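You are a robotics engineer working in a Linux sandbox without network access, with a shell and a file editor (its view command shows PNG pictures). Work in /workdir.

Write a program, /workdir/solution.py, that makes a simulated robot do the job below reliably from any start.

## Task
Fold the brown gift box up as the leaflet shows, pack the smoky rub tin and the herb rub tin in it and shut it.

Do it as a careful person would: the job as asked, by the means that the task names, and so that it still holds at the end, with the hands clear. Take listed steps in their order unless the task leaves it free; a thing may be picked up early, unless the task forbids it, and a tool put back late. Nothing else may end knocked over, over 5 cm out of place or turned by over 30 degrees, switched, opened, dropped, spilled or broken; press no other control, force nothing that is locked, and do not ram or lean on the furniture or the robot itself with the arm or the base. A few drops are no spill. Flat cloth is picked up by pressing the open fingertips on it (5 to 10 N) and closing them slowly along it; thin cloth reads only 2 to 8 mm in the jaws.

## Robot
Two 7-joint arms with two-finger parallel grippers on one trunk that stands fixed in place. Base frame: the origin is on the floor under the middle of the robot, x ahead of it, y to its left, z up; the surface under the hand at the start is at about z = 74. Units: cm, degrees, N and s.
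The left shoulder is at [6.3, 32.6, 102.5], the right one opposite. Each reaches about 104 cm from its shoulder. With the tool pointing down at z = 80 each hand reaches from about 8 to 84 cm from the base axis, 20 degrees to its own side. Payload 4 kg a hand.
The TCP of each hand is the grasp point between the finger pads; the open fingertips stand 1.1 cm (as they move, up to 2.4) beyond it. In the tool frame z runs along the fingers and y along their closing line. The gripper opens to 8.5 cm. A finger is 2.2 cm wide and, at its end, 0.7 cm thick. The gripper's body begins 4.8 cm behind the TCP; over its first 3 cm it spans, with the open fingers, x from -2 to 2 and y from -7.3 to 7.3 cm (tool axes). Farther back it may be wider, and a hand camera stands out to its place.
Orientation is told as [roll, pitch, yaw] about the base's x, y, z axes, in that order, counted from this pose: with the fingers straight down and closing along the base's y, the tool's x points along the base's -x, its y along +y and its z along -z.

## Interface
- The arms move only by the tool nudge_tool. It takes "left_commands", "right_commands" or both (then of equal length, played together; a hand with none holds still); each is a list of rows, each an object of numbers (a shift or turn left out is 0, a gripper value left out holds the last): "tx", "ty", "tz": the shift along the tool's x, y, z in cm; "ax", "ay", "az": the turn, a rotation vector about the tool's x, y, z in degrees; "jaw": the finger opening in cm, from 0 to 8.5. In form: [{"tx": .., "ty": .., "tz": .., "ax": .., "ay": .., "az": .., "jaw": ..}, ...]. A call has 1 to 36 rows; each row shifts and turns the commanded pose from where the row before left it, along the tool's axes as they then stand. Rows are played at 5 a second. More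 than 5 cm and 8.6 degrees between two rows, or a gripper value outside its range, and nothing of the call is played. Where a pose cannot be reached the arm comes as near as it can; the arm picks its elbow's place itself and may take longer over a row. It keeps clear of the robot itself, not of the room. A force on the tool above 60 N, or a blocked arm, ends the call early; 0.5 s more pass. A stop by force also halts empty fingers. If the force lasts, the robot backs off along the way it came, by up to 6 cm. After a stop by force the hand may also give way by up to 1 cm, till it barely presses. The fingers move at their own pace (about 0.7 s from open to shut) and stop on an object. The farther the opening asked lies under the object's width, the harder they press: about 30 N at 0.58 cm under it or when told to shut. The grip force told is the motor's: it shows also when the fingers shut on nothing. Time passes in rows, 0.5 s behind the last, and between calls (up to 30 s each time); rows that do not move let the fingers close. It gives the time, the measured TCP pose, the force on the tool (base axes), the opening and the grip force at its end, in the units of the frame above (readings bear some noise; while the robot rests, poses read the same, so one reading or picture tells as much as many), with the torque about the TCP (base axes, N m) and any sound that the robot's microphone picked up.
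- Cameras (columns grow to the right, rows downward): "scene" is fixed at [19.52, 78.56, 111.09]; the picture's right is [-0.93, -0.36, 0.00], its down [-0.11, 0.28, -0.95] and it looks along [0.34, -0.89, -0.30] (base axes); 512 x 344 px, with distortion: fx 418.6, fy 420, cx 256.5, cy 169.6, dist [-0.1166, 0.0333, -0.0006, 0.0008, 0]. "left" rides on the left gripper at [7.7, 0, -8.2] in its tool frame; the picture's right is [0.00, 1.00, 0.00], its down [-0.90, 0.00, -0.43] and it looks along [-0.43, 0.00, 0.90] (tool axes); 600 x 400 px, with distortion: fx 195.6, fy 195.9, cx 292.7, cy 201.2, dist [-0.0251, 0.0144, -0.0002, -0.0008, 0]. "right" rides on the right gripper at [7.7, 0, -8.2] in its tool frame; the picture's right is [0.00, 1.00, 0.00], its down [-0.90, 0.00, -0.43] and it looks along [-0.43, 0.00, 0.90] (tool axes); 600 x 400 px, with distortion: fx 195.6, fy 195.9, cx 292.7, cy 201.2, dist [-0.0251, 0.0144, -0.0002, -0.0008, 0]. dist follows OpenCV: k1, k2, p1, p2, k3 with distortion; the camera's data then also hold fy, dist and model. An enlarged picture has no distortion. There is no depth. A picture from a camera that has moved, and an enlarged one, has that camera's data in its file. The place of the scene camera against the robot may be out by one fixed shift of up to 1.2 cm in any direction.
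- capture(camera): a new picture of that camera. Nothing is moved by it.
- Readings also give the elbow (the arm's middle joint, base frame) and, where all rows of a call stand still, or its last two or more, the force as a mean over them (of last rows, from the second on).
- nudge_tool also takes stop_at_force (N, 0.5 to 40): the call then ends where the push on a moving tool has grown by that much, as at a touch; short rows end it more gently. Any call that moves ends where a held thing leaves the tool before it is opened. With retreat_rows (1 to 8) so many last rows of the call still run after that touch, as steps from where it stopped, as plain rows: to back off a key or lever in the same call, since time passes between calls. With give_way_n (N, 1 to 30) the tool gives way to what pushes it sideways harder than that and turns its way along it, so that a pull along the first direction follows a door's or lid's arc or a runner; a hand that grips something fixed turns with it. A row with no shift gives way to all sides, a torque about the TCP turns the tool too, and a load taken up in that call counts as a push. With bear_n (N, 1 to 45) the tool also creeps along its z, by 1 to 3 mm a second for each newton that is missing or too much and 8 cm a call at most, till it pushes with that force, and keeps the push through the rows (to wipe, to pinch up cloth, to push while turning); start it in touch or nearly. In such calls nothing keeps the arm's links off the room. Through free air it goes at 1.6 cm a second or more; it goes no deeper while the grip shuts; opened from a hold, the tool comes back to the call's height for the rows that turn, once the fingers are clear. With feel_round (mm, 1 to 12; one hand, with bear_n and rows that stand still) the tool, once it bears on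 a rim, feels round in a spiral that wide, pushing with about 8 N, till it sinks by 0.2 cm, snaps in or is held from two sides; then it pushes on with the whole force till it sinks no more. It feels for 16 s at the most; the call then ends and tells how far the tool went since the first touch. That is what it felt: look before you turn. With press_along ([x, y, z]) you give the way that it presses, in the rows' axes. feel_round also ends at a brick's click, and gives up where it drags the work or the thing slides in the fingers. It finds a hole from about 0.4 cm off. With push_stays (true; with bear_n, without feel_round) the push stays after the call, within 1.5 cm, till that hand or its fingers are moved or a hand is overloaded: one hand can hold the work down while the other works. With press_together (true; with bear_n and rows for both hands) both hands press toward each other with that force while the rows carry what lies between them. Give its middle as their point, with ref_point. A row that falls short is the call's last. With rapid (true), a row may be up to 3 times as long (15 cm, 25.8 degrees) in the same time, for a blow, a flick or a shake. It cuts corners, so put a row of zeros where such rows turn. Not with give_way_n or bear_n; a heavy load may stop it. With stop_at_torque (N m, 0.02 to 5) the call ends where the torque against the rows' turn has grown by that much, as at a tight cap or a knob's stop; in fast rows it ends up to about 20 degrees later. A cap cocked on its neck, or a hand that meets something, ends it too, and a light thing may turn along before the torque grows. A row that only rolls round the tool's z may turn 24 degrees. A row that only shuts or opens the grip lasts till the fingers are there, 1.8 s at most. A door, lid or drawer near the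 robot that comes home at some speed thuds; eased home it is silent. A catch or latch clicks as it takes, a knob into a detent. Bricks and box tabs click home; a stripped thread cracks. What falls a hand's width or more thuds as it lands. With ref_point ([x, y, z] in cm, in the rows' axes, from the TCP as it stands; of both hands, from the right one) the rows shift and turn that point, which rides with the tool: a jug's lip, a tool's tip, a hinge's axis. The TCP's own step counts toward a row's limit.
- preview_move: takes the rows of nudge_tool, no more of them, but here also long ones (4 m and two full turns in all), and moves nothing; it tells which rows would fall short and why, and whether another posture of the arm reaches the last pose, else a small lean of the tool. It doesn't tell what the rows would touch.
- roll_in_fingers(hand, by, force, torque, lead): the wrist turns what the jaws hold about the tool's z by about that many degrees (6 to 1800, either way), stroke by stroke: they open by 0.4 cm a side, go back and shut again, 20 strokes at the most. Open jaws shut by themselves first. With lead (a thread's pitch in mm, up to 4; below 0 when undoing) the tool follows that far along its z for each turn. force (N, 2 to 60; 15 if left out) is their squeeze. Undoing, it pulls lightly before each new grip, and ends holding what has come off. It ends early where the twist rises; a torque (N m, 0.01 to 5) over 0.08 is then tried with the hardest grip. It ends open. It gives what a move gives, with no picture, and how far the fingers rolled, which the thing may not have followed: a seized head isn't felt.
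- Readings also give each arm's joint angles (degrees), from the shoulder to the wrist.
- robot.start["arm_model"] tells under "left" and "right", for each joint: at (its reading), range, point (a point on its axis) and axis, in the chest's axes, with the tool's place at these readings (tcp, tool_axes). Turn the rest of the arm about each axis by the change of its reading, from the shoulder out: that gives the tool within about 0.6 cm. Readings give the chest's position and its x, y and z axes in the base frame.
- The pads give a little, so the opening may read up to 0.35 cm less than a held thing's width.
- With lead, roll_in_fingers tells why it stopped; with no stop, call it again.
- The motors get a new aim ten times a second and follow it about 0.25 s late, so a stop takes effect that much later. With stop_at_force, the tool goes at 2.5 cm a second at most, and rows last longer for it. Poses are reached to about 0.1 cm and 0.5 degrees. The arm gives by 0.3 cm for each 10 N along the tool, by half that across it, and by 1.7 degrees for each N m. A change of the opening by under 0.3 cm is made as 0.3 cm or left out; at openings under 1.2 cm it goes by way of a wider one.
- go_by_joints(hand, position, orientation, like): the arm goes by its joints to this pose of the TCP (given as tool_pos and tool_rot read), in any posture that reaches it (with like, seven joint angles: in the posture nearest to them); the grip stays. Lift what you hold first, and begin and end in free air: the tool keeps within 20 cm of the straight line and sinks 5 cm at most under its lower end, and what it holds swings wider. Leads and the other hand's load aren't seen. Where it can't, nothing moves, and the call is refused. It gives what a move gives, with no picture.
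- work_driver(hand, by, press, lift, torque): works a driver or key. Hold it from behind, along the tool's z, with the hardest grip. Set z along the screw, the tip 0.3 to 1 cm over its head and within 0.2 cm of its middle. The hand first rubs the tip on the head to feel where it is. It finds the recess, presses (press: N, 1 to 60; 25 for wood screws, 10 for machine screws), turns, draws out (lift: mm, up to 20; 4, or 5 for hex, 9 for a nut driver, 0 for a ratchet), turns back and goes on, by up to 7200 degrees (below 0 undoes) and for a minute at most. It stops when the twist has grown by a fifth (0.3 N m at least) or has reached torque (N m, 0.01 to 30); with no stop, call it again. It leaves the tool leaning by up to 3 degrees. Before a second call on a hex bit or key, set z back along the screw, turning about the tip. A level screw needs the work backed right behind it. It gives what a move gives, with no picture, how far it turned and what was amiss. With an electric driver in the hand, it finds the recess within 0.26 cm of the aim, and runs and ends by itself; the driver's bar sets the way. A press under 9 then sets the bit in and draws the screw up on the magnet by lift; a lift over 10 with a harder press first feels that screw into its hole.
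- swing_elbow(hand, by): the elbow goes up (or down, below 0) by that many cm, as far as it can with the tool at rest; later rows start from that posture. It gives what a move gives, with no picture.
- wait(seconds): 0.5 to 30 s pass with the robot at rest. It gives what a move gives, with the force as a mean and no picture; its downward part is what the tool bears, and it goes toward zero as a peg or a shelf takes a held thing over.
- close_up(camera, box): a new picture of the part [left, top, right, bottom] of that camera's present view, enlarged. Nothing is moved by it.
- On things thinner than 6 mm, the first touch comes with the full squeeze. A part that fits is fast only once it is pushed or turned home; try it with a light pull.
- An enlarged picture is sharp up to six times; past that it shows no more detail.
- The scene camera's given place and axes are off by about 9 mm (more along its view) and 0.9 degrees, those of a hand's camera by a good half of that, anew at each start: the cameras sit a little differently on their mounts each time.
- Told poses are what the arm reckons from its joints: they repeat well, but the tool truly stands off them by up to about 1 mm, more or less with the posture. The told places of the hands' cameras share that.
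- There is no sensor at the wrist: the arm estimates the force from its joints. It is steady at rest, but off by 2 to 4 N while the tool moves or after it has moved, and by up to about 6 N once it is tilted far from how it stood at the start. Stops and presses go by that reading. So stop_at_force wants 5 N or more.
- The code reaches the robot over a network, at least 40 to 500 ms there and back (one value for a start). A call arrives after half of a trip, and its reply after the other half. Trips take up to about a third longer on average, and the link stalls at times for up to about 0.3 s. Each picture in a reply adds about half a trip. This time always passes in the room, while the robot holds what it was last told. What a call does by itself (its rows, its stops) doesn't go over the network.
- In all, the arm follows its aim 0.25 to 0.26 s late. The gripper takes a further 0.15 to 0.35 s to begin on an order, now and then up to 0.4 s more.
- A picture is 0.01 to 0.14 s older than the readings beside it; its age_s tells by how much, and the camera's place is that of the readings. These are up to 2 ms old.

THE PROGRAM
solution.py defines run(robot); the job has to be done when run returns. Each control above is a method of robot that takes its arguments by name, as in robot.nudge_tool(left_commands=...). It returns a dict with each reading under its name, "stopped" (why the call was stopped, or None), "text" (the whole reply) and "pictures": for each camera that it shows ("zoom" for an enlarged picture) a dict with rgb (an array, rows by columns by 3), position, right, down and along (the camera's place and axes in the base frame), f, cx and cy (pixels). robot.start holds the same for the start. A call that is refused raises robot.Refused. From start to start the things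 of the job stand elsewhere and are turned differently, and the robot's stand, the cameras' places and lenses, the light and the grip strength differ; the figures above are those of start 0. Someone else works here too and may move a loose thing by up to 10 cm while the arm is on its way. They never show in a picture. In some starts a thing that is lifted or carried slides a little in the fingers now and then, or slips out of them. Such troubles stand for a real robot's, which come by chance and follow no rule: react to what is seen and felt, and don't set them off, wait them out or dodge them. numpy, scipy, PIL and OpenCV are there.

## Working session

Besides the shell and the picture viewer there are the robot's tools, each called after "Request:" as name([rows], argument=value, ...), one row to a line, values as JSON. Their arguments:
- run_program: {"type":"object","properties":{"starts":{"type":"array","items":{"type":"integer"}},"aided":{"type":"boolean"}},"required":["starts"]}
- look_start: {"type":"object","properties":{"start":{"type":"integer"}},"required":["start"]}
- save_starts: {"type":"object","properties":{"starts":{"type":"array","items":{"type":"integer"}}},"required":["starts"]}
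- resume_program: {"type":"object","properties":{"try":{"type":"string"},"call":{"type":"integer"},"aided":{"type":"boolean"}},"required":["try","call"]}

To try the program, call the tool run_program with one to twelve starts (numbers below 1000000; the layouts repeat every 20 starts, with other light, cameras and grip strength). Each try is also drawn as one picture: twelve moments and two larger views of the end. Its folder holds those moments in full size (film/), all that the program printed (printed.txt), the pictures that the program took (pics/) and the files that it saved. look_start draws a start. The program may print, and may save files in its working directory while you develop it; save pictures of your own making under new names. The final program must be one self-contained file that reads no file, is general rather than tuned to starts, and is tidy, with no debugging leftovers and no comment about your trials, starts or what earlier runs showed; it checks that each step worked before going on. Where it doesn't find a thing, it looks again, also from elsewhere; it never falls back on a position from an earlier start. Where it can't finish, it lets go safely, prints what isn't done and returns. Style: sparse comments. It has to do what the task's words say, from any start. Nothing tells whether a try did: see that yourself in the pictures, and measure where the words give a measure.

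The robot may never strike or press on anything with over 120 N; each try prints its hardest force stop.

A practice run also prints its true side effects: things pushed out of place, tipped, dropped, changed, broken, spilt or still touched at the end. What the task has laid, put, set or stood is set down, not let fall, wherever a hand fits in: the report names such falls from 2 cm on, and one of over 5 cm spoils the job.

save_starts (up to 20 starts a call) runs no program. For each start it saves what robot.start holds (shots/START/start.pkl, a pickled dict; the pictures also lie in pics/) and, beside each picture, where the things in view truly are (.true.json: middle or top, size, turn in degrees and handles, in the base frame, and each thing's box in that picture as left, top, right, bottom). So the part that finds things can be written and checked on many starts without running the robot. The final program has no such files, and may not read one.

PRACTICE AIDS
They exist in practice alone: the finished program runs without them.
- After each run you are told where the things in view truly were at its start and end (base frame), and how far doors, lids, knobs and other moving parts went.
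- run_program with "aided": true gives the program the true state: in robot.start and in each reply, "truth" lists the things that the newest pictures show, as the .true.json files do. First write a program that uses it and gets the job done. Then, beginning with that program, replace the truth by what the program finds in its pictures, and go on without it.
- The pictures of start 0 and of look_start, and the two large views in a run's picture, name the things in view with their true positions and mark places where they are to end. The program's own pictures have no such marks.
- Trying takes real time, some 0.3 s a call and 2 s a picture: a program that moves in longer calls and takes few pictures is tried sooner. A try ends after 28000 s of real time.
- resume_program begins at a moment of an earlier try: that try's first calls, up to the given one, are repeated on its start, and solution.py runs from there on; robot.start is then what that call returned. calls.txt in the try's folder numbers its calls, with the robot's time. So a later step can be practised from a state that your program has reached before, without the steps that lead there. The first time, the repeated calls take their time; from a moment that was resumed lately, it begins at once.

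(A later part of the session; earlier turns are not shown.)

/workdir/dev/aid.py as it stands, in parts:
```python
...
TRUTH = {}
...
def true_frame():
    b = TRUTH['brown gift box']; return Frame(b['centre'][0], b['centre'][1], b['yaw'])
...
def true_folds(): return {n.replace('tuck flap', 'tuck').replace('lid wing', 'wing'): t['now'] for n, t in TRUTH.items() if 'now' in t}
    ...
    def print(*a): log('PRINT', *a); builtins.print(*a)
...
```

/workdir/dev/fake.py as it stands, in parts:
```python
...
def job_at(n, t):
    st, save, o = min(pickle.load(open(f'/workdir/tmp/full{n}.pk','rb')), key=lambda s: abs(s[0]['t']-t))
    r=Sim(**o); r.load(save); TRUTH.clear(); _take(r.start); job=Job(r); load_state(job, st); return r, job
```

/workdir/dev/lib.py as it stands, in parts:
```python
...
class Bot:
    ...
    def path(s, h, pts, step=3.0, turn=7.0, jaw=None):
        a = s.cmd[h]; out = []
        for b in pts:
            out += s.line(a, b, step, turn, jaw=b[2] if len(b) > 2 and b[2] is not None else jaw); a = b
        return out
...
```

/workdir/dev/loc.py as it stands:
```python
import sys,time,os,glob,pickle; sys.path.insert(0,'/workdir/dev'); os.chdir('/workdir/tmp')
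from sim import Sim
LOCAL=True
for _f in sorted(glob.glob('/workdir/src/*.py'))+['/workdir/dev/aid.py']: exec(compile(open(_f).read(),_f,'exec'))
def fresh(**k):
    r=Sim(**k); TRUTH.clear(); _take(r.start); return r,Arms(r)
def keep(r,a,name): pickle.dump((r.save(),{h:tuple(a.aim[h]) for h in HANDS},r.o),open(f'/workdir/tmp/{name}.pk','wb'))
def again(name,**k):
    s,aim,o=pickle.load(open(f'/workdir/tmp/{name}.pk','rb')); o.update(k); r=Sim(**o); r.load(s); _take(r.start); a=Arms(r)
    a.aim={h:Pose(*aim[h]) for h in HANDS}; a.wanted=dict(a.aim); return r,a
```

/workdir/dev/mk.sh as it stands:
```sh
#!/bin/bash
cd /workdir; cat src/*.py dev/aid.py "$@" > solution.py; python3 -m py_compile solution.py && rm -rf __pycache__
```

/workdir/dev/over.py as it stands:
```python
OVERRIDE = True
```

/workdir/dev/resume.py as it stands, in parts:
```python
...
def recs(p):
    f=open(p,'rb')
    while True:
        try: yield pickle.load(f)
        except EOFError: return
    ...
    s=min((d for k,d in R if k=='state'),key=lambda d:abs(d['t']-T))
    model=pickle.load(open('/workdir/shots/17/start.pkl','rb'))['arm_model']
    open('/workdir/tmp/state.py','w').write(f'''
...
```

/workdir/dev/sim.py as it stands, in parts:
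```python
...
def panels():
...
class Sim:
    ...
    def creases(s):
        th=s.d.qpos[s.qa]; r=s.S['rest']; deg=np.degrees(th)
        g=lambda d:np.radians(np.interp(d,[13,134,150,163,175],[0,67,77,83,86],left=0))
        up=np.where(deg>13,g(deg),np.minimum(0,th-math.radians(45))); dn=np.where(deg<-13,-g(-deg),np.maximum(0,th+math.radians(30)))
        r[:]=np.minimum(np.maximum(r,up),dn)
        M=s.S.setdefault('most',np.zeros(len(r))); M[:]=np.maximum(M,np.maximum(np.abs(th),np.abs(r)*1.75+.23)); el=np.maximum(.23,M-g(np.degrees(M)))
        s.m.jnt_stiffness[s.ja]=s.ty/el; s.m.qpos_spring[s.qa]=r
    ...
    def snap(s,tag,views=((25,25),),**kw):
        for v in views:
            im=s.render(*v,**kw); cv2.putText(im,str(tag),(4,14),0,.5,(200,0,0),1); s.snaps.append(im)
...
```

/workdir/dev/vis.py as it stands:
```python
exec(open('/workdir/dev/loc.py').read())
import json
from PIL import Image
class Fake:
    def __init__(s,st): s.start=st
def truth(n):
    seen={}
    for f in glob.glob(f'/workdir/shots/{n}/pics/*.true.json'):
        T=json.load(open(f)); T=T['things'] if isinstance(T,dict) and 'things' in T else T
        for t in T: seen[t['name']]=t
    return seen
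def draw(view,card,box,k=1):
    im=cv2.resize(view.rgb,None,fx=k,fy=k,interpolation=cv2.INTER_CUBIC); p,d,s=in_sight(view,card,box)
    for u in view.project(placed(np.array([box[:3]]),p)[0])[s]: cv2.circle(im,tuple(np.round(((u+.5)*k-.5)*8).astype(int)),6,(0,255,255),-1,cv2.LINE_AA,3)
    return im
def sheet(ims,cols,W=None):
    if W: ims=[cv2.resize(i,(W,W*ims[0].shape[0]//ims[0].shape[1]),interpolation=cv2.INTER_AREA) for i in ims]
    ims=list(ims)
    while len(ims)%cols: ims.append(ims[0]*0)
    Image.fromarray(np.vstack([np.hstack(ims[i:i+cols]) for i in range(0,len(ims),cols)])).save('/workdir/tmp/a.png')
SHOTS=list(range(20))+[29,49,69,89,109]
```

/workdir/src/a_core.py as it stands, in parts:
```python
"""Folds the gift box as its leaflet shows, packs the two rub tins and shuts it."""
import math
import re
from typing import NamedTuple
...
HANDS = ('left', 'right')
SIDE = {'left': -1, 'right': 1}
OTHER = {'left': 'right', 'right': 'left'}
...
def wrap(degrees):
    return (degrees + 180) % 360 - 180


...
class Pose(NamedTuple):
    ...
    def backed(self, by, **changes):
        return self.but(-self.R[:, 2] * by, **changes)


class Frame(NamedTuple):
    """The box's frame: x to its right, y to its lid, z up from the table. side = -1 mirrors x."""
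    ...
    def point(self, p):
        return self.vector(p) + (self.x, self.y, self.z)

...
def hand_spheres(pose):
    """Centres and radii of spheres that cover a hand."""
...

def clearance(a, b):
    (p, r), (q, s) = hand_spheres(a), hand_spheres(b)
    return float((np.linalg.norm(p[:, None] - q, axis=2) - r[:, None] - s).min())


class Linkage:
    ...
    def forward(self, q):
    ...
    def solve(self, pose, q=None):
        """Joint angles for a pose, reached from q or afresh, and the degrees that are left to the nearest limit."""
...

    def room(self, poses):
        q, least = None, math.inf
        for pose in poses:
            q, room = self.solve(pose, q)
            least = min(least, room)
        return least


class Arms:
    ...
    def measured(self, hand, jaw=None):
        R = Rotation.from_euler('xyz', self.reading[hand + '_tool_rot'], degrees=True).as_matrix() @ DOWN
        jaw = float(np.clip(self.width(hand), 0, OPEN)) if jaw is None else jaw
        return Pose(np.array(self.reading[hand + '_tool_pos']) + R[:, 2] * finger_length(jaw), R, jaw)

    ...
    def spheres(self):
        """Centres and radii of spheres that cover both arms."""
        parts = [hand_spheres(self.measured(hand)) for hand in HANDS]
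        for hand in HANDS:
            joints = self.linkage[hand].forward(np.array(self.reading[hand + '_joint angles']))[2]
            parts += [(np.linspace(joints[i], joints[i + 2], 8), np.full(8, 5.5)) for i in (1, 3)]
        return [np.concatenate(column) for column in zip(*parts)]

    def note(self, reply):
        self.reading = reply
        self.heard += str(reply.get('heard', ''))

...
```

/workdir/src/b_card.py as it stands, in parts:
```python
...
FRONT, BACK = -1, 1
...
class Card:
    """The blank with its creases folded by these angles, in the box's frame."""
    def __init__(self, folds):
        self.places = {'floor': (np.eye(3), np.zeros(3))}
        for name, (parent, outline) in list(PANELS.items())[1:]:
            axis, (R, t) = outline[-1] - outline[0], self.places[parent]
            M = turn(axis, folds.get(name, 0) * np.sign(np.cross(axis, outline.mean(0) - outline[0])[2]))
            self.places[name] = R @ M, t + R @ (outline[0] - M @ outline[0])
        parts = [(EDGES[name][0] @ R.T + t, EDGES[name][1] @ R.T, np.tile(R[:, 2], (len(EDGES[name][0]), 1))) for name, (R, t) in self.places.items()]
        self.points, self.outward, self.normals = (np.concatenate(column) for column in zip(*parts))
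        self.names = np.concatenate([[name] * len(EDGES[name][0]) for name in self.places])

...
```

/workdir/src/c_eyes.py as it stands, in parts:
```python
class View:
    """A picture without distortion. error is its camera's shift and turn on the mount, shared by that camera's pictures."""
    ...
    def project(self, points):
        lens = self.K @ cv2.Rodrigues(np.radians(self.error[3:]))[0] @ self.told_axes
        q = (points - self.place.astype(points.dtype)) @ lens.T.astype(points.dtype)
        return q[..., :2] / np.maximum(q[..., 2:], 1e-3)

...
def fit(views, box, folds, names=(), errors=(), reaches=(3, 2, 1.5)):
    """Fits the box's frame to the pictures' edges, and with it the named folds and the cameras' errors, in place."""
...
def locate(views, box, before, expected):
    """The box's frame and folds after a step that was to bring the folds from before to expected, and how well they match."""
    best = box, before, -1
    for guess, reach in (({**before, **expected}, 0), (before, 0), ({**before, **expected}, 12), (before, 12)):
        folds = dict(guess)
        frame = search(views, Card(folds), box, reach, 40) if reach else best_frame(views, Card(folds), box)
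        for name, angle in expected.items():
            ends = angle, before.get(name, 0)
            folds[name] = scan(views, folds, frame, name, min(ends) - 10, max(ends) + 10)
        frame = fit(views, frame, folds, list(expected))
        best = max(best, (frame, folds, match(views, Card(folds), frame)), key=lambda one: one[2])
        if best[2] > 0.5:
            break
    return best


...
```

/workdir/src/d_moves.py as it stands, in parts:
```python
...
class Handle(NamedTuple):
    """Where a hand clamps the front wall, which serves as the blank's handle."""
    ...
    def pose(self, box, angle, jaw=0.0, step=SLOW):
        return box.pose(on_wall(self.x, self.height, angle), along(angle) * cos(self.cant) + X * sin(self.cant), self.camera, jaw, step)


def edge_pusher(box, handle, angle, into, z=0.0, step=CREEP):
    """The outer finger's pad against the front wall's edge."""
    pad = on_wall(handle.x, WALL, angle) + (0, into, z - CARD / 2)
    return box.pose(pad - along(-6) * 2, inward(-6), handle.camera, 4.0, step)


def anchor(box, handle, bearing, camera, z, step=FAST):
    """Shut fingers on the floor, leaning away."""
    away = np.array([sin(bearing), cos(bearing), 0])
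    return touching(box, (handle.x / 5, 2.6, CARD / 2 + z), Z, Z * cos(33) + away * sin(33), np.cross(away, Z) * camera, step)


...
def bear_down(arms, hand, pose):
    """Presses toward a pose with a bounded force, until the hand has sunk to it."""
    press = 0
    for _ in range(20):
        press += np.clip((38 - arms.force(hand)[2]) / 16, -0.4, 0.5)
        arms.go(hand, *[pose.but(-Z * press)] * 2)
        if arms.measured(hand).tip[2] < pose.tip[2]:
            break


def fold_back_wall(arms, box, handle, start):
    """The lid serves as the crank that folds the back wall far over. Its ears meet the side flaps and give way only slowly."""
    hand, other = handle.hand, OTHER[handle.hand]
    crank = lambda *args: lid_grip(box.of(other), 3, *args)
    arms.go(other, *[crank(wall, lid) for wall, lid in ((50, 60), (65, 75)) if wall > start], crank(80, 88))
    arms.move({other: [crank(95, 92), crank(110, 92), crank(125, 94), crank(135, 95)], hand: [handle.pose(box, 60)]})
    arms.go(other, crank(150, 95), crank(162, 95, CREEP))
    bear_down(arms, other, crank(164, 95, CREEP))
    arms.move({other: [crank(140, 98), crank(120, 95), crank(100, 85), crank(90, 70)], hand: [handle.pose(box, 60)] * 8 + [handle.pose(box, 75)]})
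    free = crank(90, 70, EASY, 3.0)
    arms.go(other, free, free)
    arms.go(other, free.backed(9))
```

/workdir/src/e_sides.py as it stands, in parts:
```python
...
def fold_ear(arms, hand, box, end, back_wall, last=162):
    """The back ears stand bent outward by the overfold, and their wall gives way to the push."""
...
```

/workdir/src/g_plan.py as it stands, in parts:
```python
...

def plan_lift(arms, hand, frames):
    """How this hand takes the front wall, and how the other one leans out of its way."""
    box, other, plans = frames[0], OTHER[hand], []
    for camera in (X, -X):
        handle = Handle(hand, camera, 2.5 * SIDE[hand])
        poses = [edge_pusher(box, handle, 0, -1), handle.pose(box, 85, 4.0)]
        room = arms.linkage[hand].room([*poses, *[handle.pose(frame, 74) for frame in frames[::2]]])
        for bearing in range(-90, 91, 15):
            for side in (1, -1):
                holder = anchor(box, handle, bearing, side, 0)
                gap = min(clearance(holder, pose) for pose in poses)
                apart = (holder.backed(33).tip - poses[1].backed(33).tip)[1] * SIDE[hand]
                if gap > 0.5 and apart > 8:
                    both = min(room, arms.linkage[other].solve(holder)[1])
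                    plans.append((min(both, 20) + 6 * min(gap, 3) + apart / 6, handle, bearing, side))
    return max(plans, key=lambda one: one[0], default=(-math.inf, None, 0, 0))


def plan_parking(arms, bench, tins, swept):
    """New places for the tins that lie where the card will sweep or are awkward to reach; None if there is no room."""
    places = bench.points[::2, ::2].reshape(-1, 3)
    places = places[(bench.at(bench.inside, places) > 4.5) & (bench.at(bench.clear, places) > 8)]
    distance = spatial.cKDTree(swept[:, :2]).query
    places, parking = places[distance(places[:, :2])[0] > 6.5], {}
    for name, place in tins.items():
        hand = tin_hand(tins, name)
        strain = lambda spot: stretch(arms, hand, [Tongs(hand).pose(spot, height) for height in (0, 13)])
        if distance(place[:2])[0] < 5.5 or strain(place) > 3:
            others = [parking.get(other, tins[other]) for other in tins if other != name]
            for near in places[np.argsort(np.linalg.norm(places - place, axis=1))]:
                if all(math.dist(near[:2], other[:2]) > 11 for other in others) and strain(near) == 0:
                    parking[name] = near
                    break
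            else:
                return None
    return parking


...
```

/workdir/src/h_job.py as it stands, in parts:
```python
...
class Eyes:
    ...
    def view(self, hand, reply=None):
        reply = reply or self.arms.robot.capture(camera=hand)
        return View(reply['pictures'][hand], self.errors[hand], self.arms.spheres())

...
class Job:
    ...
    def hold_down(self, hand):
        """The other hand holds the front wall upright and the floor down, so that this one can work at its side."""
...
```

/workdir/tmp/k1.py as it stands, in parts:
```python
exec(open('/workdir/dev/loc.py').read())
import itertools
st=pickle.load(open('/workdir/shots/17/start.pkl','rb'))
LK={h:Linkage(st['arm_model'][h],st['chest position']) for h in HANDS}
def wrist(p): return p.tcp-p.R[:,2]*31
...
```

Request:
resume_program(try="036_start115", call=54, aided=true)

```text
start 115: the program ran to its end; ended at 228 s after 45 calls; force stops 0; side effects: none; picture: runs/037_start115/film.png
truly, at the start (base frame, cm): brown gift box middle [56.6, 11.6, 74.1], turned -126.0 degrees; smoky rub tin middle [29.2, 16.6, 75.2], turned -115.0 degrees; brown gift box inside top [56.9, 11.4, 74.3], turned -126.0 degrees; herb rub tin middle [72.3, -23.8, 75.2], turned -10.0 degrees; brown gift box right inner wall middle [46.4, -2.2, 74.1], turned to -0.0 degrees (shut 90.0, open 0.0); brown gift box front wall middle [50.2, 16.3, 74.1], turned to 0.0 degrees (shut 90.0, open 0.0); brown gift box left front ear middle [56.4, 24.4, 74.1], turned to -0.0 degrees (shut 90.0, open 0.0); brown gift box right back ear middle [56.7, -1.2, 74.1], turned to 0.0 degrees (shut 90.0, open 0.0); brown gift box right lid wing middle [63.8, -5.1, 74.1], turned to 0.0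 degrees (shut 90.0, open 0.0); brown gift box right wall top middle [48.2, 0.2, 74.1], turned to -0.0 degrees (shut 90.0, open 0.0); brown gift box left outer wall middle [63.2, 20.5, 74.1], turned to -0.0 degrees (shut 90.0, open 0.0); brown gift box right outer wall middle [50.0, 2.7, 74.1], turned to -0.0 degrees (shut 90.0, open 0.0); brown gift box right front ear middle [44.3, 8.0, 74.1], turned to -0.0 degrees (shut 90.0, open 0.0); brown gift box left wall top middle [65.0, 23.0, 74.1], turned to -0.0 degrees (shut 90.0, open 0.0); brown gift box left inner wall middle [66.8, 25.4, 74.1], turned to -0.0 degrees (shut 90.0, open 0.0); brown gift box back wall middle [62.9, 6.9, 74.1], turned to -0.0 degrees (shut 90.0, open 0.0)
truly, at the end (base frame, cm): brown gift box middle [48.0, -1.8, 74.1], turned -90.0 degrees; smoky rub tin middle [29.2, 16.6, 75.2], turned -115.0 degrees; brown gift box inside top [48.4, -1.8, 74.3], turned -90.0 degrees; herb rub tin middle [72.3, -23.8, 75.2], turned -10.0 degrees; brown gift box left lid wing middle [56.2, 7.4, 83.9], turned to 0.2 degrees (shut 90.0, open 0.0); brown gift box right lid wing middle [56.2, -11.0, 83.9], turned to 0.0 degrees (shut 90.0, open 0.0); brown gift box tuck flap middle [60.2, -1.8, 90.0], turned to 0.7 degrees (shut 90.0, open 0.0); brown gift box lid middle [56.2, -1.8, 83.8], turned to -31.2 degrees (shut 90.0, open 0.0); brown gift box left back ear middle [54.9, 7.8, 76.7], turned to -43.4 degrees (shut 90.0, open 0.0); brown gift box right back ear middle [54.8, -11.4, 76.7], turned to -43.4 degrees (shut 90.0, open 0.0); brown gift box left inner wall middle [48.1, 15.4, 74.2], turned to -0.0 degrees (shut 90.0, open 0.0); brown gift box left wall top middle [48.1, 12.4, 74.2],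 turned to -0.0 degrees (shut 90.0, open 0.0); brown gift box right inner wall middle [47.9, -19.0, 74.2], turned to -0.0 degrees (shut 90.0, open 0.0); brown gift box left front ear middle [41.8, 8.5, 76.5], turned to -0.1 degrees (shut 90.0, open 0.0); brown gift box right wall top middle [47.9, -16.0, 74.2], turned to -0.0 degrees (shut 90.0, open 0.0); brown gift box left outer wall middle [48.1, 9.3, 74.2], turned to 0.2 degrees (shut 90.0, open 0.0)
truly, parts that move: brown gift box right inner wall turns from 90 (shut) to 0 (open) degrees: -0 at the start, -0 to -0 on the way, -0 at the end; brown gift box front wall turns from 90 (shut) to 0 (open) degrees: 0 at the start, 0 to 87.6 on the way, 65.3 at the end; brown gift box left front ear turns from 90 (shut) to 0 (open) degrees: -0 at the start, -0.1 to -0 on the way, -0.1 at the end; brown gift box right back ear turns from 90 (shut) to 0 (open) degrees: 0 at the start, -78.8 to 0 on the way, -43.4 at the end; brown gift box right lid wing turns from 90 (shut) to 0 (open) degrees: 0 at the start, 0 to 0 on the way, 0 at the end; brown gift box right wall top turns from 90 (shut) to 0 (open) degrees: -0 at the start, -0 to -0 on the way, -0 at the end; brown gift box left outer wall turns from 90 (shut) to 0 (open) degrees: -0 at the start, -0 to 1.1 on the way, 0.2 at the end; brown gift box right outer wall turns from 90 (shut) to 0 (open) degrees: -0 at the start, -0 to 0.9 on the way, 0.2 at the end
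```

```bash
cd /workdir; cut -c1-190 runs/037_start115/log.txt
```

```text
takehand1 154s L=-17 FW=65 BW=76 RBE=-12 LBE=-12 box(44.4,4.0,-0.1) -169 t0 L:F0,0,0 w4.00 R:F0,-2,1 w3.01 
takehand2 156s FW=76 L:w0.29 
clamraislid1 161s BW=74 R:w7.07 
clamraislid2 163s BW=77 R:w0.32 
foldbackwall1 165s TF=2 L=4 BW=82 [[3.12, 6.57, 13.97, 4]] 
foldbackwall2 168s TF=-1 L=-36 FW=60 BW=131 R:F-2,-2,9 [[3.14, 0.79, 12.66, 9]] 
foldbackwall3 170s TF=-4 L=-49 BW=147 RBE=-22 LBE=-22 R:F-4,-1,26 e1.5 [[3.13, -0.68, 11.41, 26]] 
beardown1 171s L=-52 BW=151 RBE=-32 LBE=-32 R:F-6,-1,32 e1.9 [[3.12, -0.92, 11.13, 32]] 
beardown2 172s L=-56 BW=154 RBE=-45 LBE=-45 R:e1.9 [[3.14, -0.94, 10.8, 32]] 
beardown3 174s L=-65 BW=161 RBE=-69 LBE=-69 R:e1.7 [[3.12, -0.98, 10.22, 29]] 
beardown4 175s L=-67 BW=163 RBE=-79 LBE=-79 R:e2.0 [[3.13, -1.02, 10.02, 36]] 
beardown5 176s  R:F-9,0,39 e2.1 [[3.22, -1.07, 9.97, 39]] 
beardown6 177s  R:F-7,0,34 e2.0 [[3.21, -1.04, 9.98, 34]] 
beardown7 178s  R:e2.2 [[3.21, -1.06, 9.91, 36]] 
beardown8 179s  R:e2.2 [[3.19, -1.1, 9.78, 37]] 
foldbackwall1 184s TF=1 L=-20 FW=75 BW=89 RBE=-44 LBE=-44 R:F0,1,1 [[3.1, 8.19, 13.36, 1]] 
foldbackwall2 185s L=-28 BW=92 R:w3.01 [[3.16, 8.26, 13.34, 1]] 
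foldbackwall3 187s L=-30 [[3.09, 11.26, 21.85, 1]] 
drophand1 189s FW=65 L:w3.01 
drophand2 190s  
== look q0.53 1cpu 199s err 0.26 -0.04 0.3 
takehand1 212s  L:w4.00 
takehand2 213s FW=76 BW=90 box(44.4,4.3,0.0) -169 t0 L:w0.29 
carr1 219s FW=70 BW=88 box(48.0,-1.7,-0.1) -90 t0 
drophand1 220s FW=65 L:w3.01 
drophand2 222s  
== look q0.52 0cpu 227s err 0.08 -0.04 -0.2 L=-38/-31 BAD
```

```bash
cd /workdir; sed -i 's/crank(135, 95)/crank(135, 96)/; s/crank(150, 95), crank(162, 95, CREEP)/crank(150, 96), crank(162, 96, CREEP)/; s/crank(164, 95, CREEP)/crank(163, 96, CREEP)/; s/for _ in range(20):\n        press/X/' src/d_moves.py; sed -i 's/    for _ in range(20):/    for _ in range(12):/' src/d_moves.py
cat runs/036_start117/pics/005_left.json | head -50 | tr -d '\n ' ; echo
cat > dev/rep.py <<'E'
"""Replays recorded looks."""
exec(open('/workdir/dev/vis.py').read())
from resume import recs
def load(run):
    d=f'/workdir/runs/{run}'; P={}
    for f in sorted(glob.glob(d+'/pics/*_left.json')+glob.glob(d+'/pics/*_right.json')):
        j=json.load(open(f)); P.setdefault(tuple(np.round(j['position'],2)),[]).append((f[:-5]+'.png',j))
    V={}; out=[]; used={}
    for k,r in recs(d+'/rec.pk'):
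        if k=='view':
            key_=min(P,key=lambda q:math.dist(q,r['key'])); i=used[key_]=used.get(key_,-1)+1
            r['pic']=P[key_][min(i,len(P[key_])-1)]; V[r['key']]=r
        if k=='locate': r['vs']=[V[q] for q in r['views']]; r['truth']=r['vs'][-1]['truth']; r['t']=r['vs'][-1]['t']
        out.append((k,r))
    return out
def mkview(r,err=None):
    f,j=r['pic']; v=View({**j,'rgb':np.array(Image.open(f).convert('RGB'))},r['error'].copy() if err is None else err,r['spheres']); v.file=f; return v
def tr(r):
    TRUTH.clear(); TRUTH.update(r['truth']); return true_frame(),true_folds()
def crop(view,card,box,k=3,half=(110,80),at=(0,3,4)):
    im=draw(view,card,box,k); u=view.project(box.point(at)[None])[0]; x=int(np.clip(u[0]-half[0],0,600-2*half[0])); y=int(np.clip(u[1]-half[1],0,400-2*half[1]))
    return im[y*k:(y+2*half[1])*k,x*k:(x+2*half[0])*k]
E
cat > tmp/r1.py <<'E'
exec(open('/workdir/dev/rep.py').read())
L=[r for k,r in load('036_start117') if k=='locate']; print([r['t'] for r in L])
r=min(L,key=lambda r:abs(r['t']-344)); V=[mkview(v) for v in r['vs']]; T,F=tr(r)
print(r['expected'],r['before'],r['out'],{k:round(v) for k,v in F.items() if abs(v)>2})
sheet([crop(v,Card(r['out'][1]),Frame(*r['out'][0])) for v in V]+[crop(v,Card(F),T) for v in V],2)
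E
python3 tmp/r1.py
```

```text
[64.9, 137.0, 244.7, 309.9, 343.6, 403.8, 482.2, 571.6, 660.1, 753.1, 837.7]
{'front wall': np.float64(66.88021851843624), 'lid': np.float64(-17.849340554482843)} {'front wall': np.float64(66.88021851843624), 'back wall': np.float64(79.08507006724156), 'lid': np.float64(-17.849340554482843), 'left back ear': np.float64(-16.416474215719067), 'right back ear': np.float64(-13.9904379984387)} ((np.float64(48.18444470941772), np.float64(-2.057498689660019), np.float64(269.961590258911), 74.0, 1), {'front wall': np.float64(67.35558873930718), 'back wall': np.float64(79.08507006724156), 'lid': np.float64(-26.88351335518227), 'left back ear': np.float64(-16.416474215719067), 'right back ear': np.float64(-13.9904379984387)}, 0.5172518898730705) {'left back ear': -14, 'right back ear': -14, 'back wall': 73, 'lid': -18, 'front wall': 65}cat: runs/036_start117/pics/005_left.json: No such file or directory
```

View /workdir/tmp/a.png

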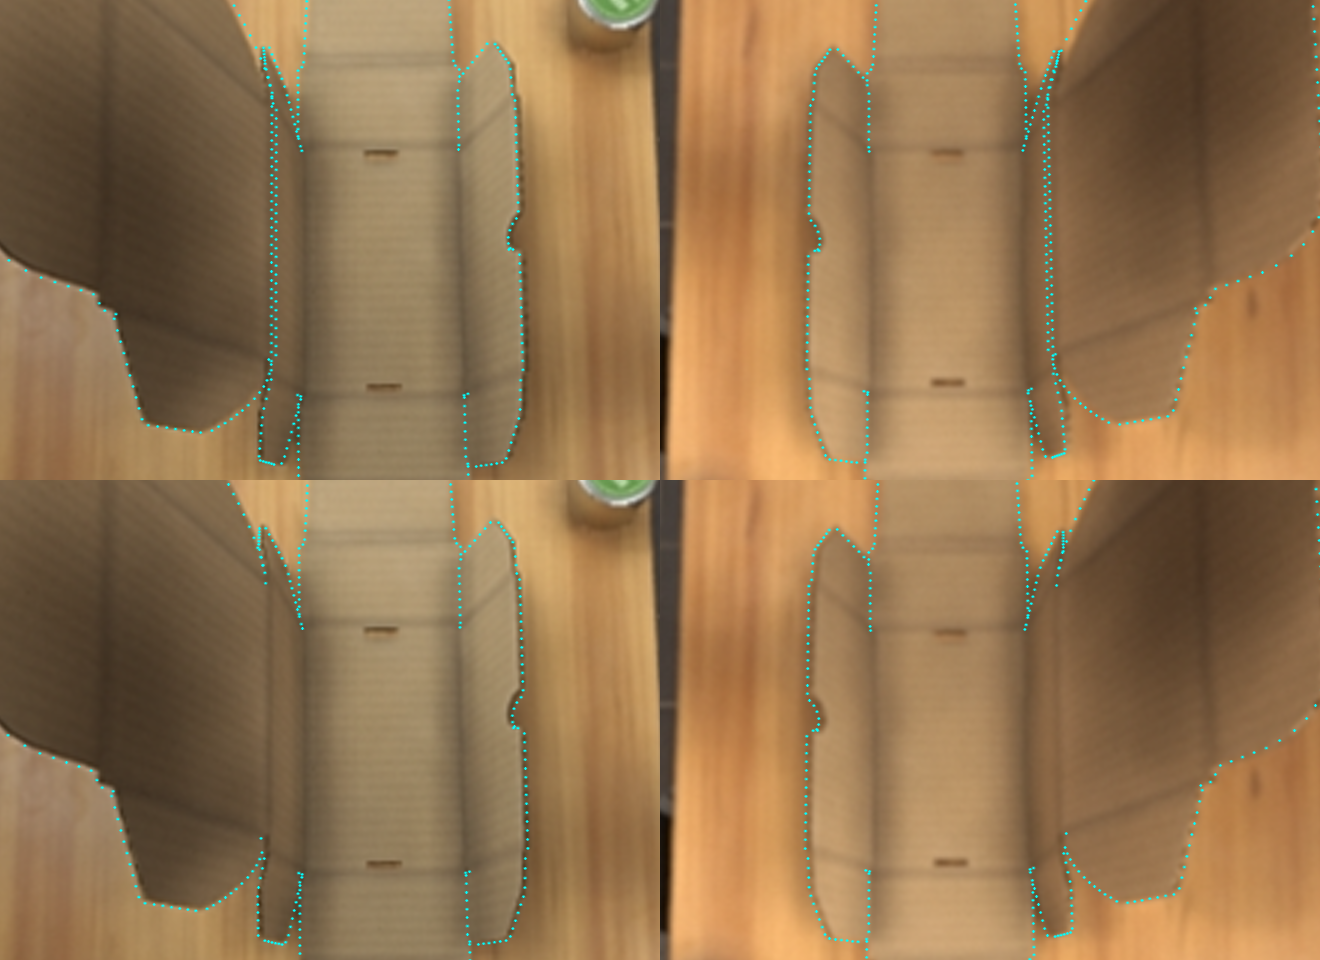

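```bash
cd /workdir; python3 - <<'E'
p='/workdir/src/c_eyes.py'; s=open(p).read()
s=s.replace("        frame = fit(views, frame, folds, list(expected))\n","        frame = fit(views, frame, folds, [name for name in folds if name in (*expected, 'front wall', 'back wall', 'lid')])\n")
open(p,'w').write(s)
E
cat > tmp/p2.py <<'E'
exec(open('/workdir/dev/vis.py').read())
st=pickle.load(open('/workdir/shots/17/start.pkl','rb')); a=Arms(Fake(st))
def arm_sph(hand,q,pose):
    J=a.linkage[hand].forward(q)[2]; p,r=hand_spheres(pose)
    return np.concatenate([p]+[np.linspace(J[i],J[i+2],8) for i in (1,3)]), np.r_[r,np.full(16,5.5)]
def gapf(A,B): return float((np.linalg.norm(A[0][:,None]-B[0],axis=2)-A[1][:,None]-B[1])[-16:].min())
def opts(box):
    out=[]
    for hand in HANDS:
        other=OTHER[hand]
        for camera in (X,-X):
            handle=Handle(hand,camera,2.5*SIDE[hand]); poses=[edge_pusher(box,handle,0,-1.2),handle.pose(box,85,4.0)]
            q,room=a.linkage[hand].solve(poses[0]); room=min(room,a.linkage[hand].room(poses)); A=arm_sph(hand,q,poses[0])
            if room<3: continue
            for bearing in range(-90,91,15):
                for side in (1,-1):
                    holder=anchor(box,handle,bearing,side,0); gap=min(clearance(holder,p) for p in poses)
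                    if gap<.5: continue
                    q2,r2=a.linkage[other].solve(holder); B=arm_sph(other,q2,holder); g2=min(gapf(A,B),gapf(B,A))
                    apart=(holder.backed(33).tip-poses[1].backed(33).tip)[1]*SIDE[hand]
                    if r2>3: out.append((round(min(room,r2,20)+6*min(gap,3)+2*min(g2,8)),hand,int(camera[0]),bearing,side,round(room),round(r2),round(gap,1),round(g2,1),round(apart)))
    return sorted(out)[::-1]
for n in range(20):
    b=truth(n)['brown gift box']; box=Frame(*b['centre'][:2],b['yaw']); o=opts(box)
    print(n,np.round(box[:3]),[next((x for x in o if x[1]==h),None) for h in HANDS])
E
python3 tmp/p2.py
```

```text
0 [  45.   11. -150.] [(45, 'left', 1, 60, 1, 22, 31, 1.4, 16.3, 26), (36, 'right', 1, -75, -1, 44, 28, 1.3, 3.8, -4)]
1 [  51.    0. -139.] [(45, 'left', 1, 60, 1, 37, 37, 1.4, 16.3, 26), (42, 'right', 1, -75, -1, 31, 20, 1.3, 7.1, 1)]
2 [  45.   -7. -148.] [(45, 'left', 1, 45, 1, 37, 24, 1.5, 17.9, 28), (42, 'right', 1, -75, -1, 41, 19, 1.3, 7.4, -3)]
3 [ 52. -12. -30.] [(30, 'left', -1, 75, 1, 30, 24, 1.3, 0.7, -4), (45, 'right', 1, 0, 1, 35, 43, 1.4, 20.5, 26)]
4 [ 46.  -4. -39.] [(42, 'left', -1, 90, -1, 40, 53, 1.2, 7.2, 4), (45, 'right', 1, 0, 1, 26, 59, 1.4, 20.5, 24)]
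5 [ 35.   4. -72.] [(45, 'left', 1, 45, -1, 20, 57, 1.5, 18.1, 7), (45, 'right', -1, 0, 1, 20, 53, 1.4, 20.5, 11)]
6 [  42.    1. -156.] [(45, 'left', 1, 45, 1, 27, 20, 1.5, 17.9, 27), (40, 'right', 1, -75, -1, 53, 24, 1.3, 6.0, -6)]
7 [  39.  -11. -114.] [(45, 'left', 1, 60, -1, 35, 26, 1.4, 17.7, 24), (41, 'right', 1, -30, 1, 16, 20, 1.5, 12.6, -1)]
8 [ 38.   5. -27.] [(42, 'left', 1, 60, 1, 37, 28, 1.4, 6.7, -10), (45, 'right', 1, 0, 1, 27, 36, 1.4, 20.5, 27)]
9 [ 43.  -2. 179.] [(45, 'left', 1, 15, -1, 41, 20, 1.5, 21.0, 28), (37, 'right', -1, 75, -1, 40, 40, 0.6, 7.0, -15)]
10 [  44.  -10. -110.] [(45, 'left', 1, 60, -1, 39, 37, 1.4, 17.7, 23), (45, 'right', -1, -45, 1, 20, 27, 1.5, 14.4, 6)]
11 [ 42.  -0. -92.] [(45, 'left', 1, 60, -1, 26, 50, 1.4, 17.8, 18), (45, 'right', -1, 0, 1, 25, 28, 1.4, 13.8, 1)]
12 [ 50.   5. -15.] [(29, 'left', -1, -60, 1, 50, 46, 0.8, 1.8, -23), (45, 'right', 1, 0, 1, 50, 50, 1.4, 20.5, 28)]
13 [  38.    0. -161.] [(45, 'left', 1, 15, 1, 22, 24, 1.5, 20.5, 29), (40, 'right', 1, -75, -1, 48, 23, 1.3, 5.8, -8)]
14 [  35.   15. -124.] [None, (39, 'right', 1, -45, -1, 39, 25, 1.5, 5.1, -1)]
15 [  57.   12. -126.] [(45, 'left', 1, 60, 1, 36, 37, 1.4, 16.3, 26), (35, 'right', 1, -75, -1, 12, 20, 1.3, 7.3, 7)]
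16 [ 50.  -6. 146.] [(45, 'left', -1, 60, 1, 46, 20, 1.4, 16.1, 7), (41, 'right', -1, 60, 1, 36, 31, 0.8, 9.4, -9)]
17 [ 44.   5. -88.] [(45, 'left', 1, 60, -1, 22, 62, 1.4, 17.7, 17), (45, 'right', -1, 0, 1, 35, 31, 1.4, 12.9, 3)]
18 [ 51.  -4. -89.] [(45, 'left', 1, 60, -1, 43, 54, 1.4, 16.6, 17), (45, 'right', -1, -30, 1, 32, 20, 1.5, 15.7, 11)]
19 [ 41. -18. -56.] [(41, 'left', 1, 60, 1, 50, 23, 1.4, 6.1, 4), (30, 'right', 1, -15, 1, 5, 49, 1.5, 21.0, 21)]
```

```bash
cd /workdir; python3 - <<'E'
p='/workdir/src/a_core.py'; s=open(p).read()
s=s.replace('''def clearance(a, b):
    (p, r), (q, s) = hand_spheres(a), hand_spheres(b)
    return''','''def clearance(some, others):
    (p, r), (q, s) = some, others
    return''')
s=s.replace('''    def room(self, poses):''','''    def spheres(self, q):
        joints = self.forward(q)[2]
        return np.concatenate([np.linspace(joints[i], joints[i + 2], 8) for i in (1, 3)]), np.full(16, 5.5)

    def room(self, poses):''')
old=s[s.index("        parts = [hand_spheres(self.measured(hand)) for hand in HANDS]"):s.index("    def note(self")]
s=s.replace(old,'''        return joined(*[hand_spheres(self.measured(hand)) for hand in HANDS],
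                      *[self.linkage[hand].spheres(np.array(self.reading[hand + '_joint angles'])) for hand in HANDS])

''')
s=s.replace('''def clearance(some''','''def joined(*parts):
    return [np.concatenate(column) for column in zip(*parts)]


def clearance(some''')
open(p,'w').write(s)
p='/workdir/src/b_card.py'; s=open(p).read()
s=s.replace("self.points, self.outward, self.normals = (np.concatenate(column) for column in zip(*parts))","self.points, self.outward, self.normals = joined(*parts)")
open(p,'w').write(s)
p='/workdir/src/g_plan.py'; s=open(p).read()
old=s[s.index("def plan_lift("):s.index("def plan_parking(")]
new='''def plan_lift(arms, hand, frames):
    """How this hand takes the front wall, and how the other one leans out of its way."""
    box, own, other, plans = frames[0], arms.linkage[hand], arms.linkage[OTHER[hand]], []
    for camera in (X, -X):
        handle = Handle(hand, camera, 2.5 * SIDE[hand])
        poses = [edge_pusher(box, handle, 0, -1.2, 3), handle.pose(box, 85, 4.0)]
        room = own.room([*poses, *[handle.pose(frame, 74) for frame in frames[::2]]])
        fingers, arm = joined(*map(hand_spheres, poses)), own.spheres(own.solve(poses[0])[0])
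        for bearing, side in itertools.product(range(-90, 91, 15), (1, -1)):
            holder = anchor(box, handle, bearing, side, 0)
            gap = clearance(hand_spheres(holder), fingers)
            if gap > 0.5 and room > 3:
                q, other_room = other.solve(holder)
                arm_gap = min(clearance(other.spheres(q), joined(arm, fingers)), clearance(hand_spheres(holder), arm))
                if arm_gap > 3.5 and other_room > 3:
                    plans.append((min(room, other_room, 20) + 6 * min(gap, 3) + min(arm_gap, 16), handle, bearing, side))
    return max(plans, key=lambda one: one[0], default=(-math.inf, None, 0, 0))


'''
s=s.replace(old,new); open(p,'w').write(s)
p='/workdir/src/a_core.py'; s=open(p).read(); s=s.replace("import math\n","import itertools\nimport math\n"); open(p,'w').write(s)
E
cat > tmp/p3.py <<'E'
exec(open('/workdir/dev/vis.py').read())
st=pickle.load(open('/workdir/shots/17/start.pkl','rb')); a=Arms(Fake(st))
rng=np.random.default_rng(0); bad=0
for i in range(150):
    box=Frame(rng.uniform(33,59),rng.uniform(-20,18),rng.uniform(130,365)); res=[]
    for hand in HANDS:
        back=Frame(44,-4*SIDE[hand],270+78*SIDE[hand]); sw=wrap(back.yaw-box.yaw)
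        fr=[Frame(box.x+(back.x-box.x)*t,box.y+(back.y-box.y)*t,box.yaw+sw*t) for t in np.linspace(0,1,12)]+[Frame(46,-3,back.yaw+(270-back.yaw)*t) for t in np.linspace(0,1,8)]
        res.append(plan_lift(a,hand,fr)[0])
    if max(res)<30: print(np.round(box[:3]),np.round(res))
E
time python3 tmp/p3.py
```

```text
[ 38.  16. 216.] [ 29. -inf]
[ 35. -17. 334.] [-inf -inf]
[ 34. -14. 338.] [-inf -inf]
real	0m35.243s
user	0m35.342s
sys	0m0.043s
```

```bash
cd /workdir; python3 - <<'E'
p='/workdir/dev/sim.py'; s=open(p).read()
s=s.replace("        r[:]=np.minimum(np.maximum(r,up),dn)\n","        up[1]+=np.radians(np.interp(deg[1],[150,163],[0,11])); r[:]=np.minimum(np.maximum(r,up),dn)\n")
open(p,'w').write(s)
E
python3 -c "
import sys; sys.path.insert(0,'dev'); import sim; print(list(sim.panels())[1:4])"
(timeout 550 python3 dev/fake.py 17 > tmp/f17.txt 2>&1 &  timeout 550 python3 dev/fake.py 14 > tmp/f14.txt 2>&1; wait); grep -c . tmp/f17.txt tmp/f14.txt; grep -E "look|END|Trying|Not|UNREACH|LIMIT|plan|Error" tmp/f14.txt | cut -c1-200 | head -50;  grep -E "look|END|Trying|Not|Error" tmp/f17.txt | cut -c1-160
```

```text
['front wall', 'back wall', 'lid']
tmp/f17.txt:166
tmp/f14.txt:167
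   plan right -1 -45 -1 [ 44  -4 348] [ 48   2 270] [ 46  21 225] left
== look 40.9 
== look 61.9 
== look 121.9 
== look 174.4 
== look 201.1 
foldear1 225s BW=146 L=-59 RBE=-57 LBE=-29 LLW=28 box(47.9,1.0,0.0) -90 t0 L:F5,24,13 e1.1 R:F-9,-17,1 e0.7  | Rpad2:FW=33 L-LIMIT7=172 Lfollower:LBE=1 Lpad2:LBE=0 Lpad:LBE=49 Rcoupler:lid=6 Rdriver:l
foldear2 227s BW=88 L=-33 RBE=-43 LBE=-9 LLW=9 box(48.1,1.6,0.0) -90 t0 L:F0,0,0 q7=174 R:F-1,0,2  | Lpad:BW=13 Rdriver:lid=1 Rcoupler:lid=7 Rcoupler:RLW=5 Lbase:LLW=19 Lpalm:LLW=16 Lfollower:LBE=3 Ls
foldear3 243s BW=90 LFE=158  | L-LIMIT7=173 Lpad:LFE=3
   swing left True [   4   22   22  108  -52   76 -154] [-25  27 -31  92 -18  64  95] look
== look 258.1 
== look 298.0 
   swing right True [  11   22   25  108  -54   74 -126] [-20  28 -31  91 -18  61  91] look
== look 350.5 
   swing right True [  -2   30  -64   95 -138  -68  108] [-20  28 -31  91 -18  61  91] look
== look 406.8 
   swing left True [ 83  23  65 101 -18  57 -14] [-24  28 -31  91 -18  64  94] look
== look 462.1 
== look 488.3 
== look 512.9 
foldwing1 531s LLW=164 box(49.0,1.7,0.0) -91 t0 L:w0.34 q7=173  | Rpad:lid=10 Rpad2:lid=16 Rpad:TF=5 Rpad2:TF=12 Lpad:LLW=4 L-LIMIT7=173
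foldwing2 533s LLW=83 L:w0.53 q7=170  | L-LIMIT7=172 Rpad:lid=8 Rpad2:lid=13 Rpad:TF=4 Rpad2:TF=10 Lpad:LLW=3
   swing right True [  6  46   7  63 -47  90 -89] [-20  28 -31  91 -18  62  91] look
== look 542.0 
   swing right True [  -8   34    6   99  -61   78 -101] [-20  28 -31  91 -18  62  90] look
   swing left True [  2  46   6  62 -46  92 -87] [-24  28 -31  90 -18  64  94] look
== look 574.5 
== look 602.9 L-UNREACH=1
taketuck1 612s L=-21 L:w2.36  | L-UNREACH=2 L-LIMIT6=114 Lpad2:TF=0
   swing left True [-91  77 -77 129 -16  28  17] [-43  28 -28  90 -16  75 113] look
== look 634.1 
== look 667.1 
END FW=83 BW=91 L=92 TF=87 ROW=89 RWT=88 RIW=90 RFE=90 RBE=90 RLW=90 LOW=89 LWT=91 LIW=87 LFE=90 LBE=90 LLW=90 box(46.0,20.6,0.0) -133 t0
== look 40.5 
== look 63.4 
== look 118.1 
== look 170.6 
== look 196.7 
== look 245.4 
== look 285.3 
   swing right True [   7   23   27  106  -52   78 -122] [-25  28 -31  91 -18  64  95] look
== look 337.8 
   swing right True [ 83  22  65 102 -18  56 -13] [-25  28 -31  91 -18  64  95] look
== look 394.1 
   swing left True [  -5   41  -81   94 -125  -79   97] [-19  28 -31  91 -18  61  90] look
== look 449.4 
== look 476.0 
== look 502.0 
   swing right True [ -5  36  18  97 -62  87 -97] [-24  28 -31  91 -18  64  95] look
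   swing left True [  6  46   8  63 -48  90 -89] [-19  28 -31  91 -18  61  90] look
== look 534.7 
   swing right True [  0  47   4  62 -44  92 -87] [-24  28 -31  90 -18  64  95] look
== look 563.6 
== look 592.0 R-LIMIT6=117
   swing right True [-91  77 -77 129 -16  28  17] [-43  28 -28  90 -16  75 113] look
== look 623.2 
== look 656.2 
END FW=83 BW=91 L=92 TF=87 ROW=89 RWT=89 RIW=90 RFE=90 RBE=90 RLW=90 LOW=89 LWT=91 LIW=87 LFE=90 LBE=90 LLW=90 box(46.0,-20.6,0.0) -47 t0
```

```bash
cd /workdir; grep -B8 -A6 "^foldear1 225" tmp/f14.txt | cut -c1-420; echo; grep -B5 -A4 -m1 "^foldear1" tmp/f17.txt | cut -c1-300
```

```text
takehand2 188s FW=76 R:w0.25  | 
carr1 193s FW=70 box(48.0,2.0,0.0) -90 t0  | 
drophand1 194s FW=59 R:w2.82  | 
drophand2 196s   | 
== look 201.1 
takehand1 213s  R:w3.87  | 
takehand2 215s FW=76 R:w0.25  | 
holddown1 216s FW=90 R:F-1,1,11  | 
foldear1 225s BW=146 L=-59 RBE=-57 LBE=-29 LLW=28 box(47.9,1.0,0.0) -90 t0 L:F5,24,13 e1.1 R:F-9,-17,1 e0.7  | Rpad2:FW=33 L-LIMIT7=172 Lfollower:LBE=1 Lpad2:LBE=0 Lpad:LBE=49 Rcoupler:lid=6 Rdriver:lid=1 Rcoupler:RLW=4 Lpad:BW=17 Lpalm:LLW=17 Lspring:LLW=0 Lbase:LLW=20
foldear2 227s BW=88 L=-33 RBE=-43 LBE=-9 LLW=9 box(48.1,1.6,0.0) -90 t0 L:F0,0,0 q7=174 R:F-1,0,2  | Lpad:BW=13 Rdriver:lid=1 Rcoupler:lid=7 Rcoupler:RLW=5 Lbase:LLW=19 Lpalm:LLW=16 Lfollower:LBE=3 Lspring:LLW=0 Lpad:LBE=14 L-LIMIT7=174
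foldear3 243s BW=90 LFE=158  | L-LIMIT7=173 Lpad:LFE=3
foldear4 246s LFE=81  | Lpad:LFE=3
drophand1 247s FW=61 L:w0.13 R:w2.82  | 
drophand2 248s FW=59 L:w0.26  | 
   swing left True [   4   22   22  108  -52   76 -154] [-25  27 -31  92 -18  64  95] look

drophand2 192s   | 
== look 196.7 
takehand1 209s  R:w3.87  | 
takehand2 211s FW=76 R:w0.25  | 
holddown1 212s FW=90 R:F-1,1,11  | 
foldear1 220s BW=146 L=-59 RBE=-57 LBE=-29 LLW=26 box(47.9,-3.0,0.0) -90 t0 L:F6,24,13 e1.1 R:F-9,-17,1 e0.7  | Rpad:FW=31 Rpad2:FW=32 L-LIMIT7=172 Lpad:LBE=49 Rcoupler:lid=6 Rdriver:lid=2 Lpad:BW=16 Rcoupler:RLW=4 Lpalm:LLW=17 Lspring:LLW=1 Lfollower:LBE=1 Lbase:LLW=20
foldear2 223s BW=88 L=-33 RBE=-43 LBE=-9 LLW=8 box(48.1,-2.3,0.0) -90 t0 L:F0,0,0 w0.56 q7=173 R:F-1,0,2  | Lpad:BW=15 Rdriver:lid=1 Rcoupler:lid=7 Rcoupler:RLW=5 Lbase:LLW=19 Lpalm:LLW=16 Lfollower:LBE=2 Lpad:LBE=16 L-LIMIT7=173
foldear3 230s BW=90 LFE=159 L:w0.18  | L-LIMIT7=173 Lpad:LFE=4
foldear4 232s LFE=81 L:q7=174  | Lpad:LFE=3 L-LIMIT7=174
drophand1 234s FW=61 L:w0.28 q7=174 R:w2.82  | 
```

```bash
cd /workdir; cat > tmp/e1.py <<'E'
import sys; A=sys.argv[1:]; sys.argv=sys.argv[:1]
exec(open('/workdir/dev/fake.py').read())
r,job=job_at(17,197); print(job.folds['back wall'])
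box,handle=job.hold_down('left'); a=job.arms
go=a.go
def slow(hand,*w,**k):
    if len(w)<6: return go(hand,*w,**k)
    for i,p in enumerate(w):
        go(hand,p)
        if i in (0,2,3,4): r.snap(i,((-90,10),(-60,40)),at=(-9,5,3),half=8)
a.go=slow
fold_ear(a,'left',box,BACK,job.folds['back wall']); r.sheet(4)
E
python3 tmp/e1.py | cut -c1-200 | head -24
```

```text
90.29755112128483
takehand1 209s FW=59 BW=90 L=-32 RBE=-43 LBE=-43 box(48.1,-2.0,0.0) -90 t0 L:F0,0,0 w2.85 R:F0,0,0 w3.87  | 
takehand2 211s FW=76 R:w0.25  | 
holddown1 212s FW=90 R:F-1,1,11  | 
slow1 215s  L:q7=175  | L-LIMIT7=175
slow2 216s  L:q7=175 R:F0,0,6  | L-LIMIT7=175
slow3 217s BW=92 LBE=-34 L:w0.08 q7=175  | L-LIMIT7=175 Lfollower:LBE=1
slow4 218s BW=95 LBE=-22 L:q7=175  | L-LIMIT7=175 Lpad2:LBE=1 Lpad:LBE=1
slow5 219s BW=100 LBE=-6 L:q7=175  | L-LIMIT7=175 Lpad:LBE=3
slow6 220s BW=128 LBE=0 L:w0.34 q7=175  | L-LIMIT7=175 Lpad:LBE=9
slow7 220s BW=135 L=-44 box(47.8,-1.9,0.0) -88 t0 L:F8,2,5 q7=175  | L-LIMIT7=175 Lpad:LBE=8 Rcoupler:lid=1
slow8 221s FW=92 LOW=-6 LWT=5 LBE=10 box(47.5,-2.0,0.2) -88 t2 L:F14,11,14 e0.9 q7=175 R:F-10,-8,5  | L-LIMIT7=175 Rcoupler:lid=1 Lpad:LBE=16
slow9 222s BW=129 L=-36 ROW=3 LOW=-11 LWT=9 LBE=18 box(47.2,-2.2,0.4) -87 t3 L:F22,25,22 e1.6 q7=172 R:F-15,-14,6 e0.8  | L-LIMIT7=172 Rcoupler:lid=1 Lpad:LBE=29
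slow10 223s FW=95 box(46.8,-2.7,0.4) -87 t3 L:F26,35,26 e2.1 q7=169 R:F-22,-23,5 e1.2  | Rpad2:FW=31 Rcoupler:lid=1 Lpad:LBE=49
slow11 224s L=-39 box(46.7,-3.1,0.4) -87 t3 L:F24,40,27 e2.2 R:w0.36 e1.3  | Rcoupler:lid=1 Lpad:LBE=48
slow12 225s FW=92 BW=144 L=-59 ROW=-0 RBE=-55 LOW=0 LWT=-0 LBE=-25 LLW=20 box(47.4,-2.8,0.0) -87 t0 L:F11,11,12 e0.7 R:F-14,-13,-1 e0.7  | Rpad2:FW=32 Rcoupler:lid=4 Lpad:LBE=47 Rcoupler:RLW=3 Lpad:BW
slow13 226s FW=89 RBE=-57 LBE=-27 LLW=27 box(47.9,-3.2,0.0) -90 t0 L:F6,21,13 e1.0 R:F-9,-16,-1 w0.24  | Rpad2:FW=32 Lpad:BW=14 Rcoupler:lid=7 Rcoupler:RLW=3 Lpalm:LLW=14 Lfollower:LBE=2 Lbase:LLW=18
slow14 226s BW=147 L=-62 RBE=-60 LLW=34 box(47.7,-2.9,0.0) -88 t0 L:F16,4,12 e0.7 R:F-10,-9,1  | Lpad:BW=12 Rcoupler:lid=9 Rcoupler:RLW=2 Lbase:LLW=17 Lpalm:LLW=13 Lfollower:LBE=1
slow15 227s BW=150 L=-66 RBE=-65 LLW=12 box(47.6,-2.4,0.0) -86 t0 L:F10,-6,11 R:F-7,1,0  | Rpad2:FW=30 Lpad:BW=12 Rcoupler:lid=7 Rcoupler:RLW=1 Lpalm:LLW=4 Lfollower:LBE=2
slow16 228s RBE=-67 LBE=-20 L:e0.6 q7=168 R:w0.36  | Lpad:BW=12 Rcoupler:lid=1 Rcoupler:RLW=1 Lfollower:LBE=2 Rdriver:lid=0
slow17 229s BW=147 L=-60 RBE=-61 LBE=-5 box(47.8,-1.9,0.0) -84 t0 L:F8,-13,16 e0.8 q7=171 R:F-4,6,1  | Lpad:BW=11 Rdriver:lid=0 Rcoupler:lid=1 Lfollower:LBE=2 Lpad:LBE=14
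slow18 230s BW=139 L=-48 RBE=-48 LBE=-0 L:F6,-7,13 q7=174  | L-LIMIT7=174 Rcoupler:lid=2 Lpad:LBE=13
slow19 230s  L:q7=173  | L-LIMIT7=173 Rcoupler:lid=1 Lpad:LBE=12
slow20 231s BW=88 L=-33 RBE=-43 LBE=-9 box(48.1,-2.6,0.0) -90 t0 L:F0,0,0 q7=173 R:F0,0,0  | L-LIMIT7=173 Rcoupler:lid=1 Lpad:LBE=10
```

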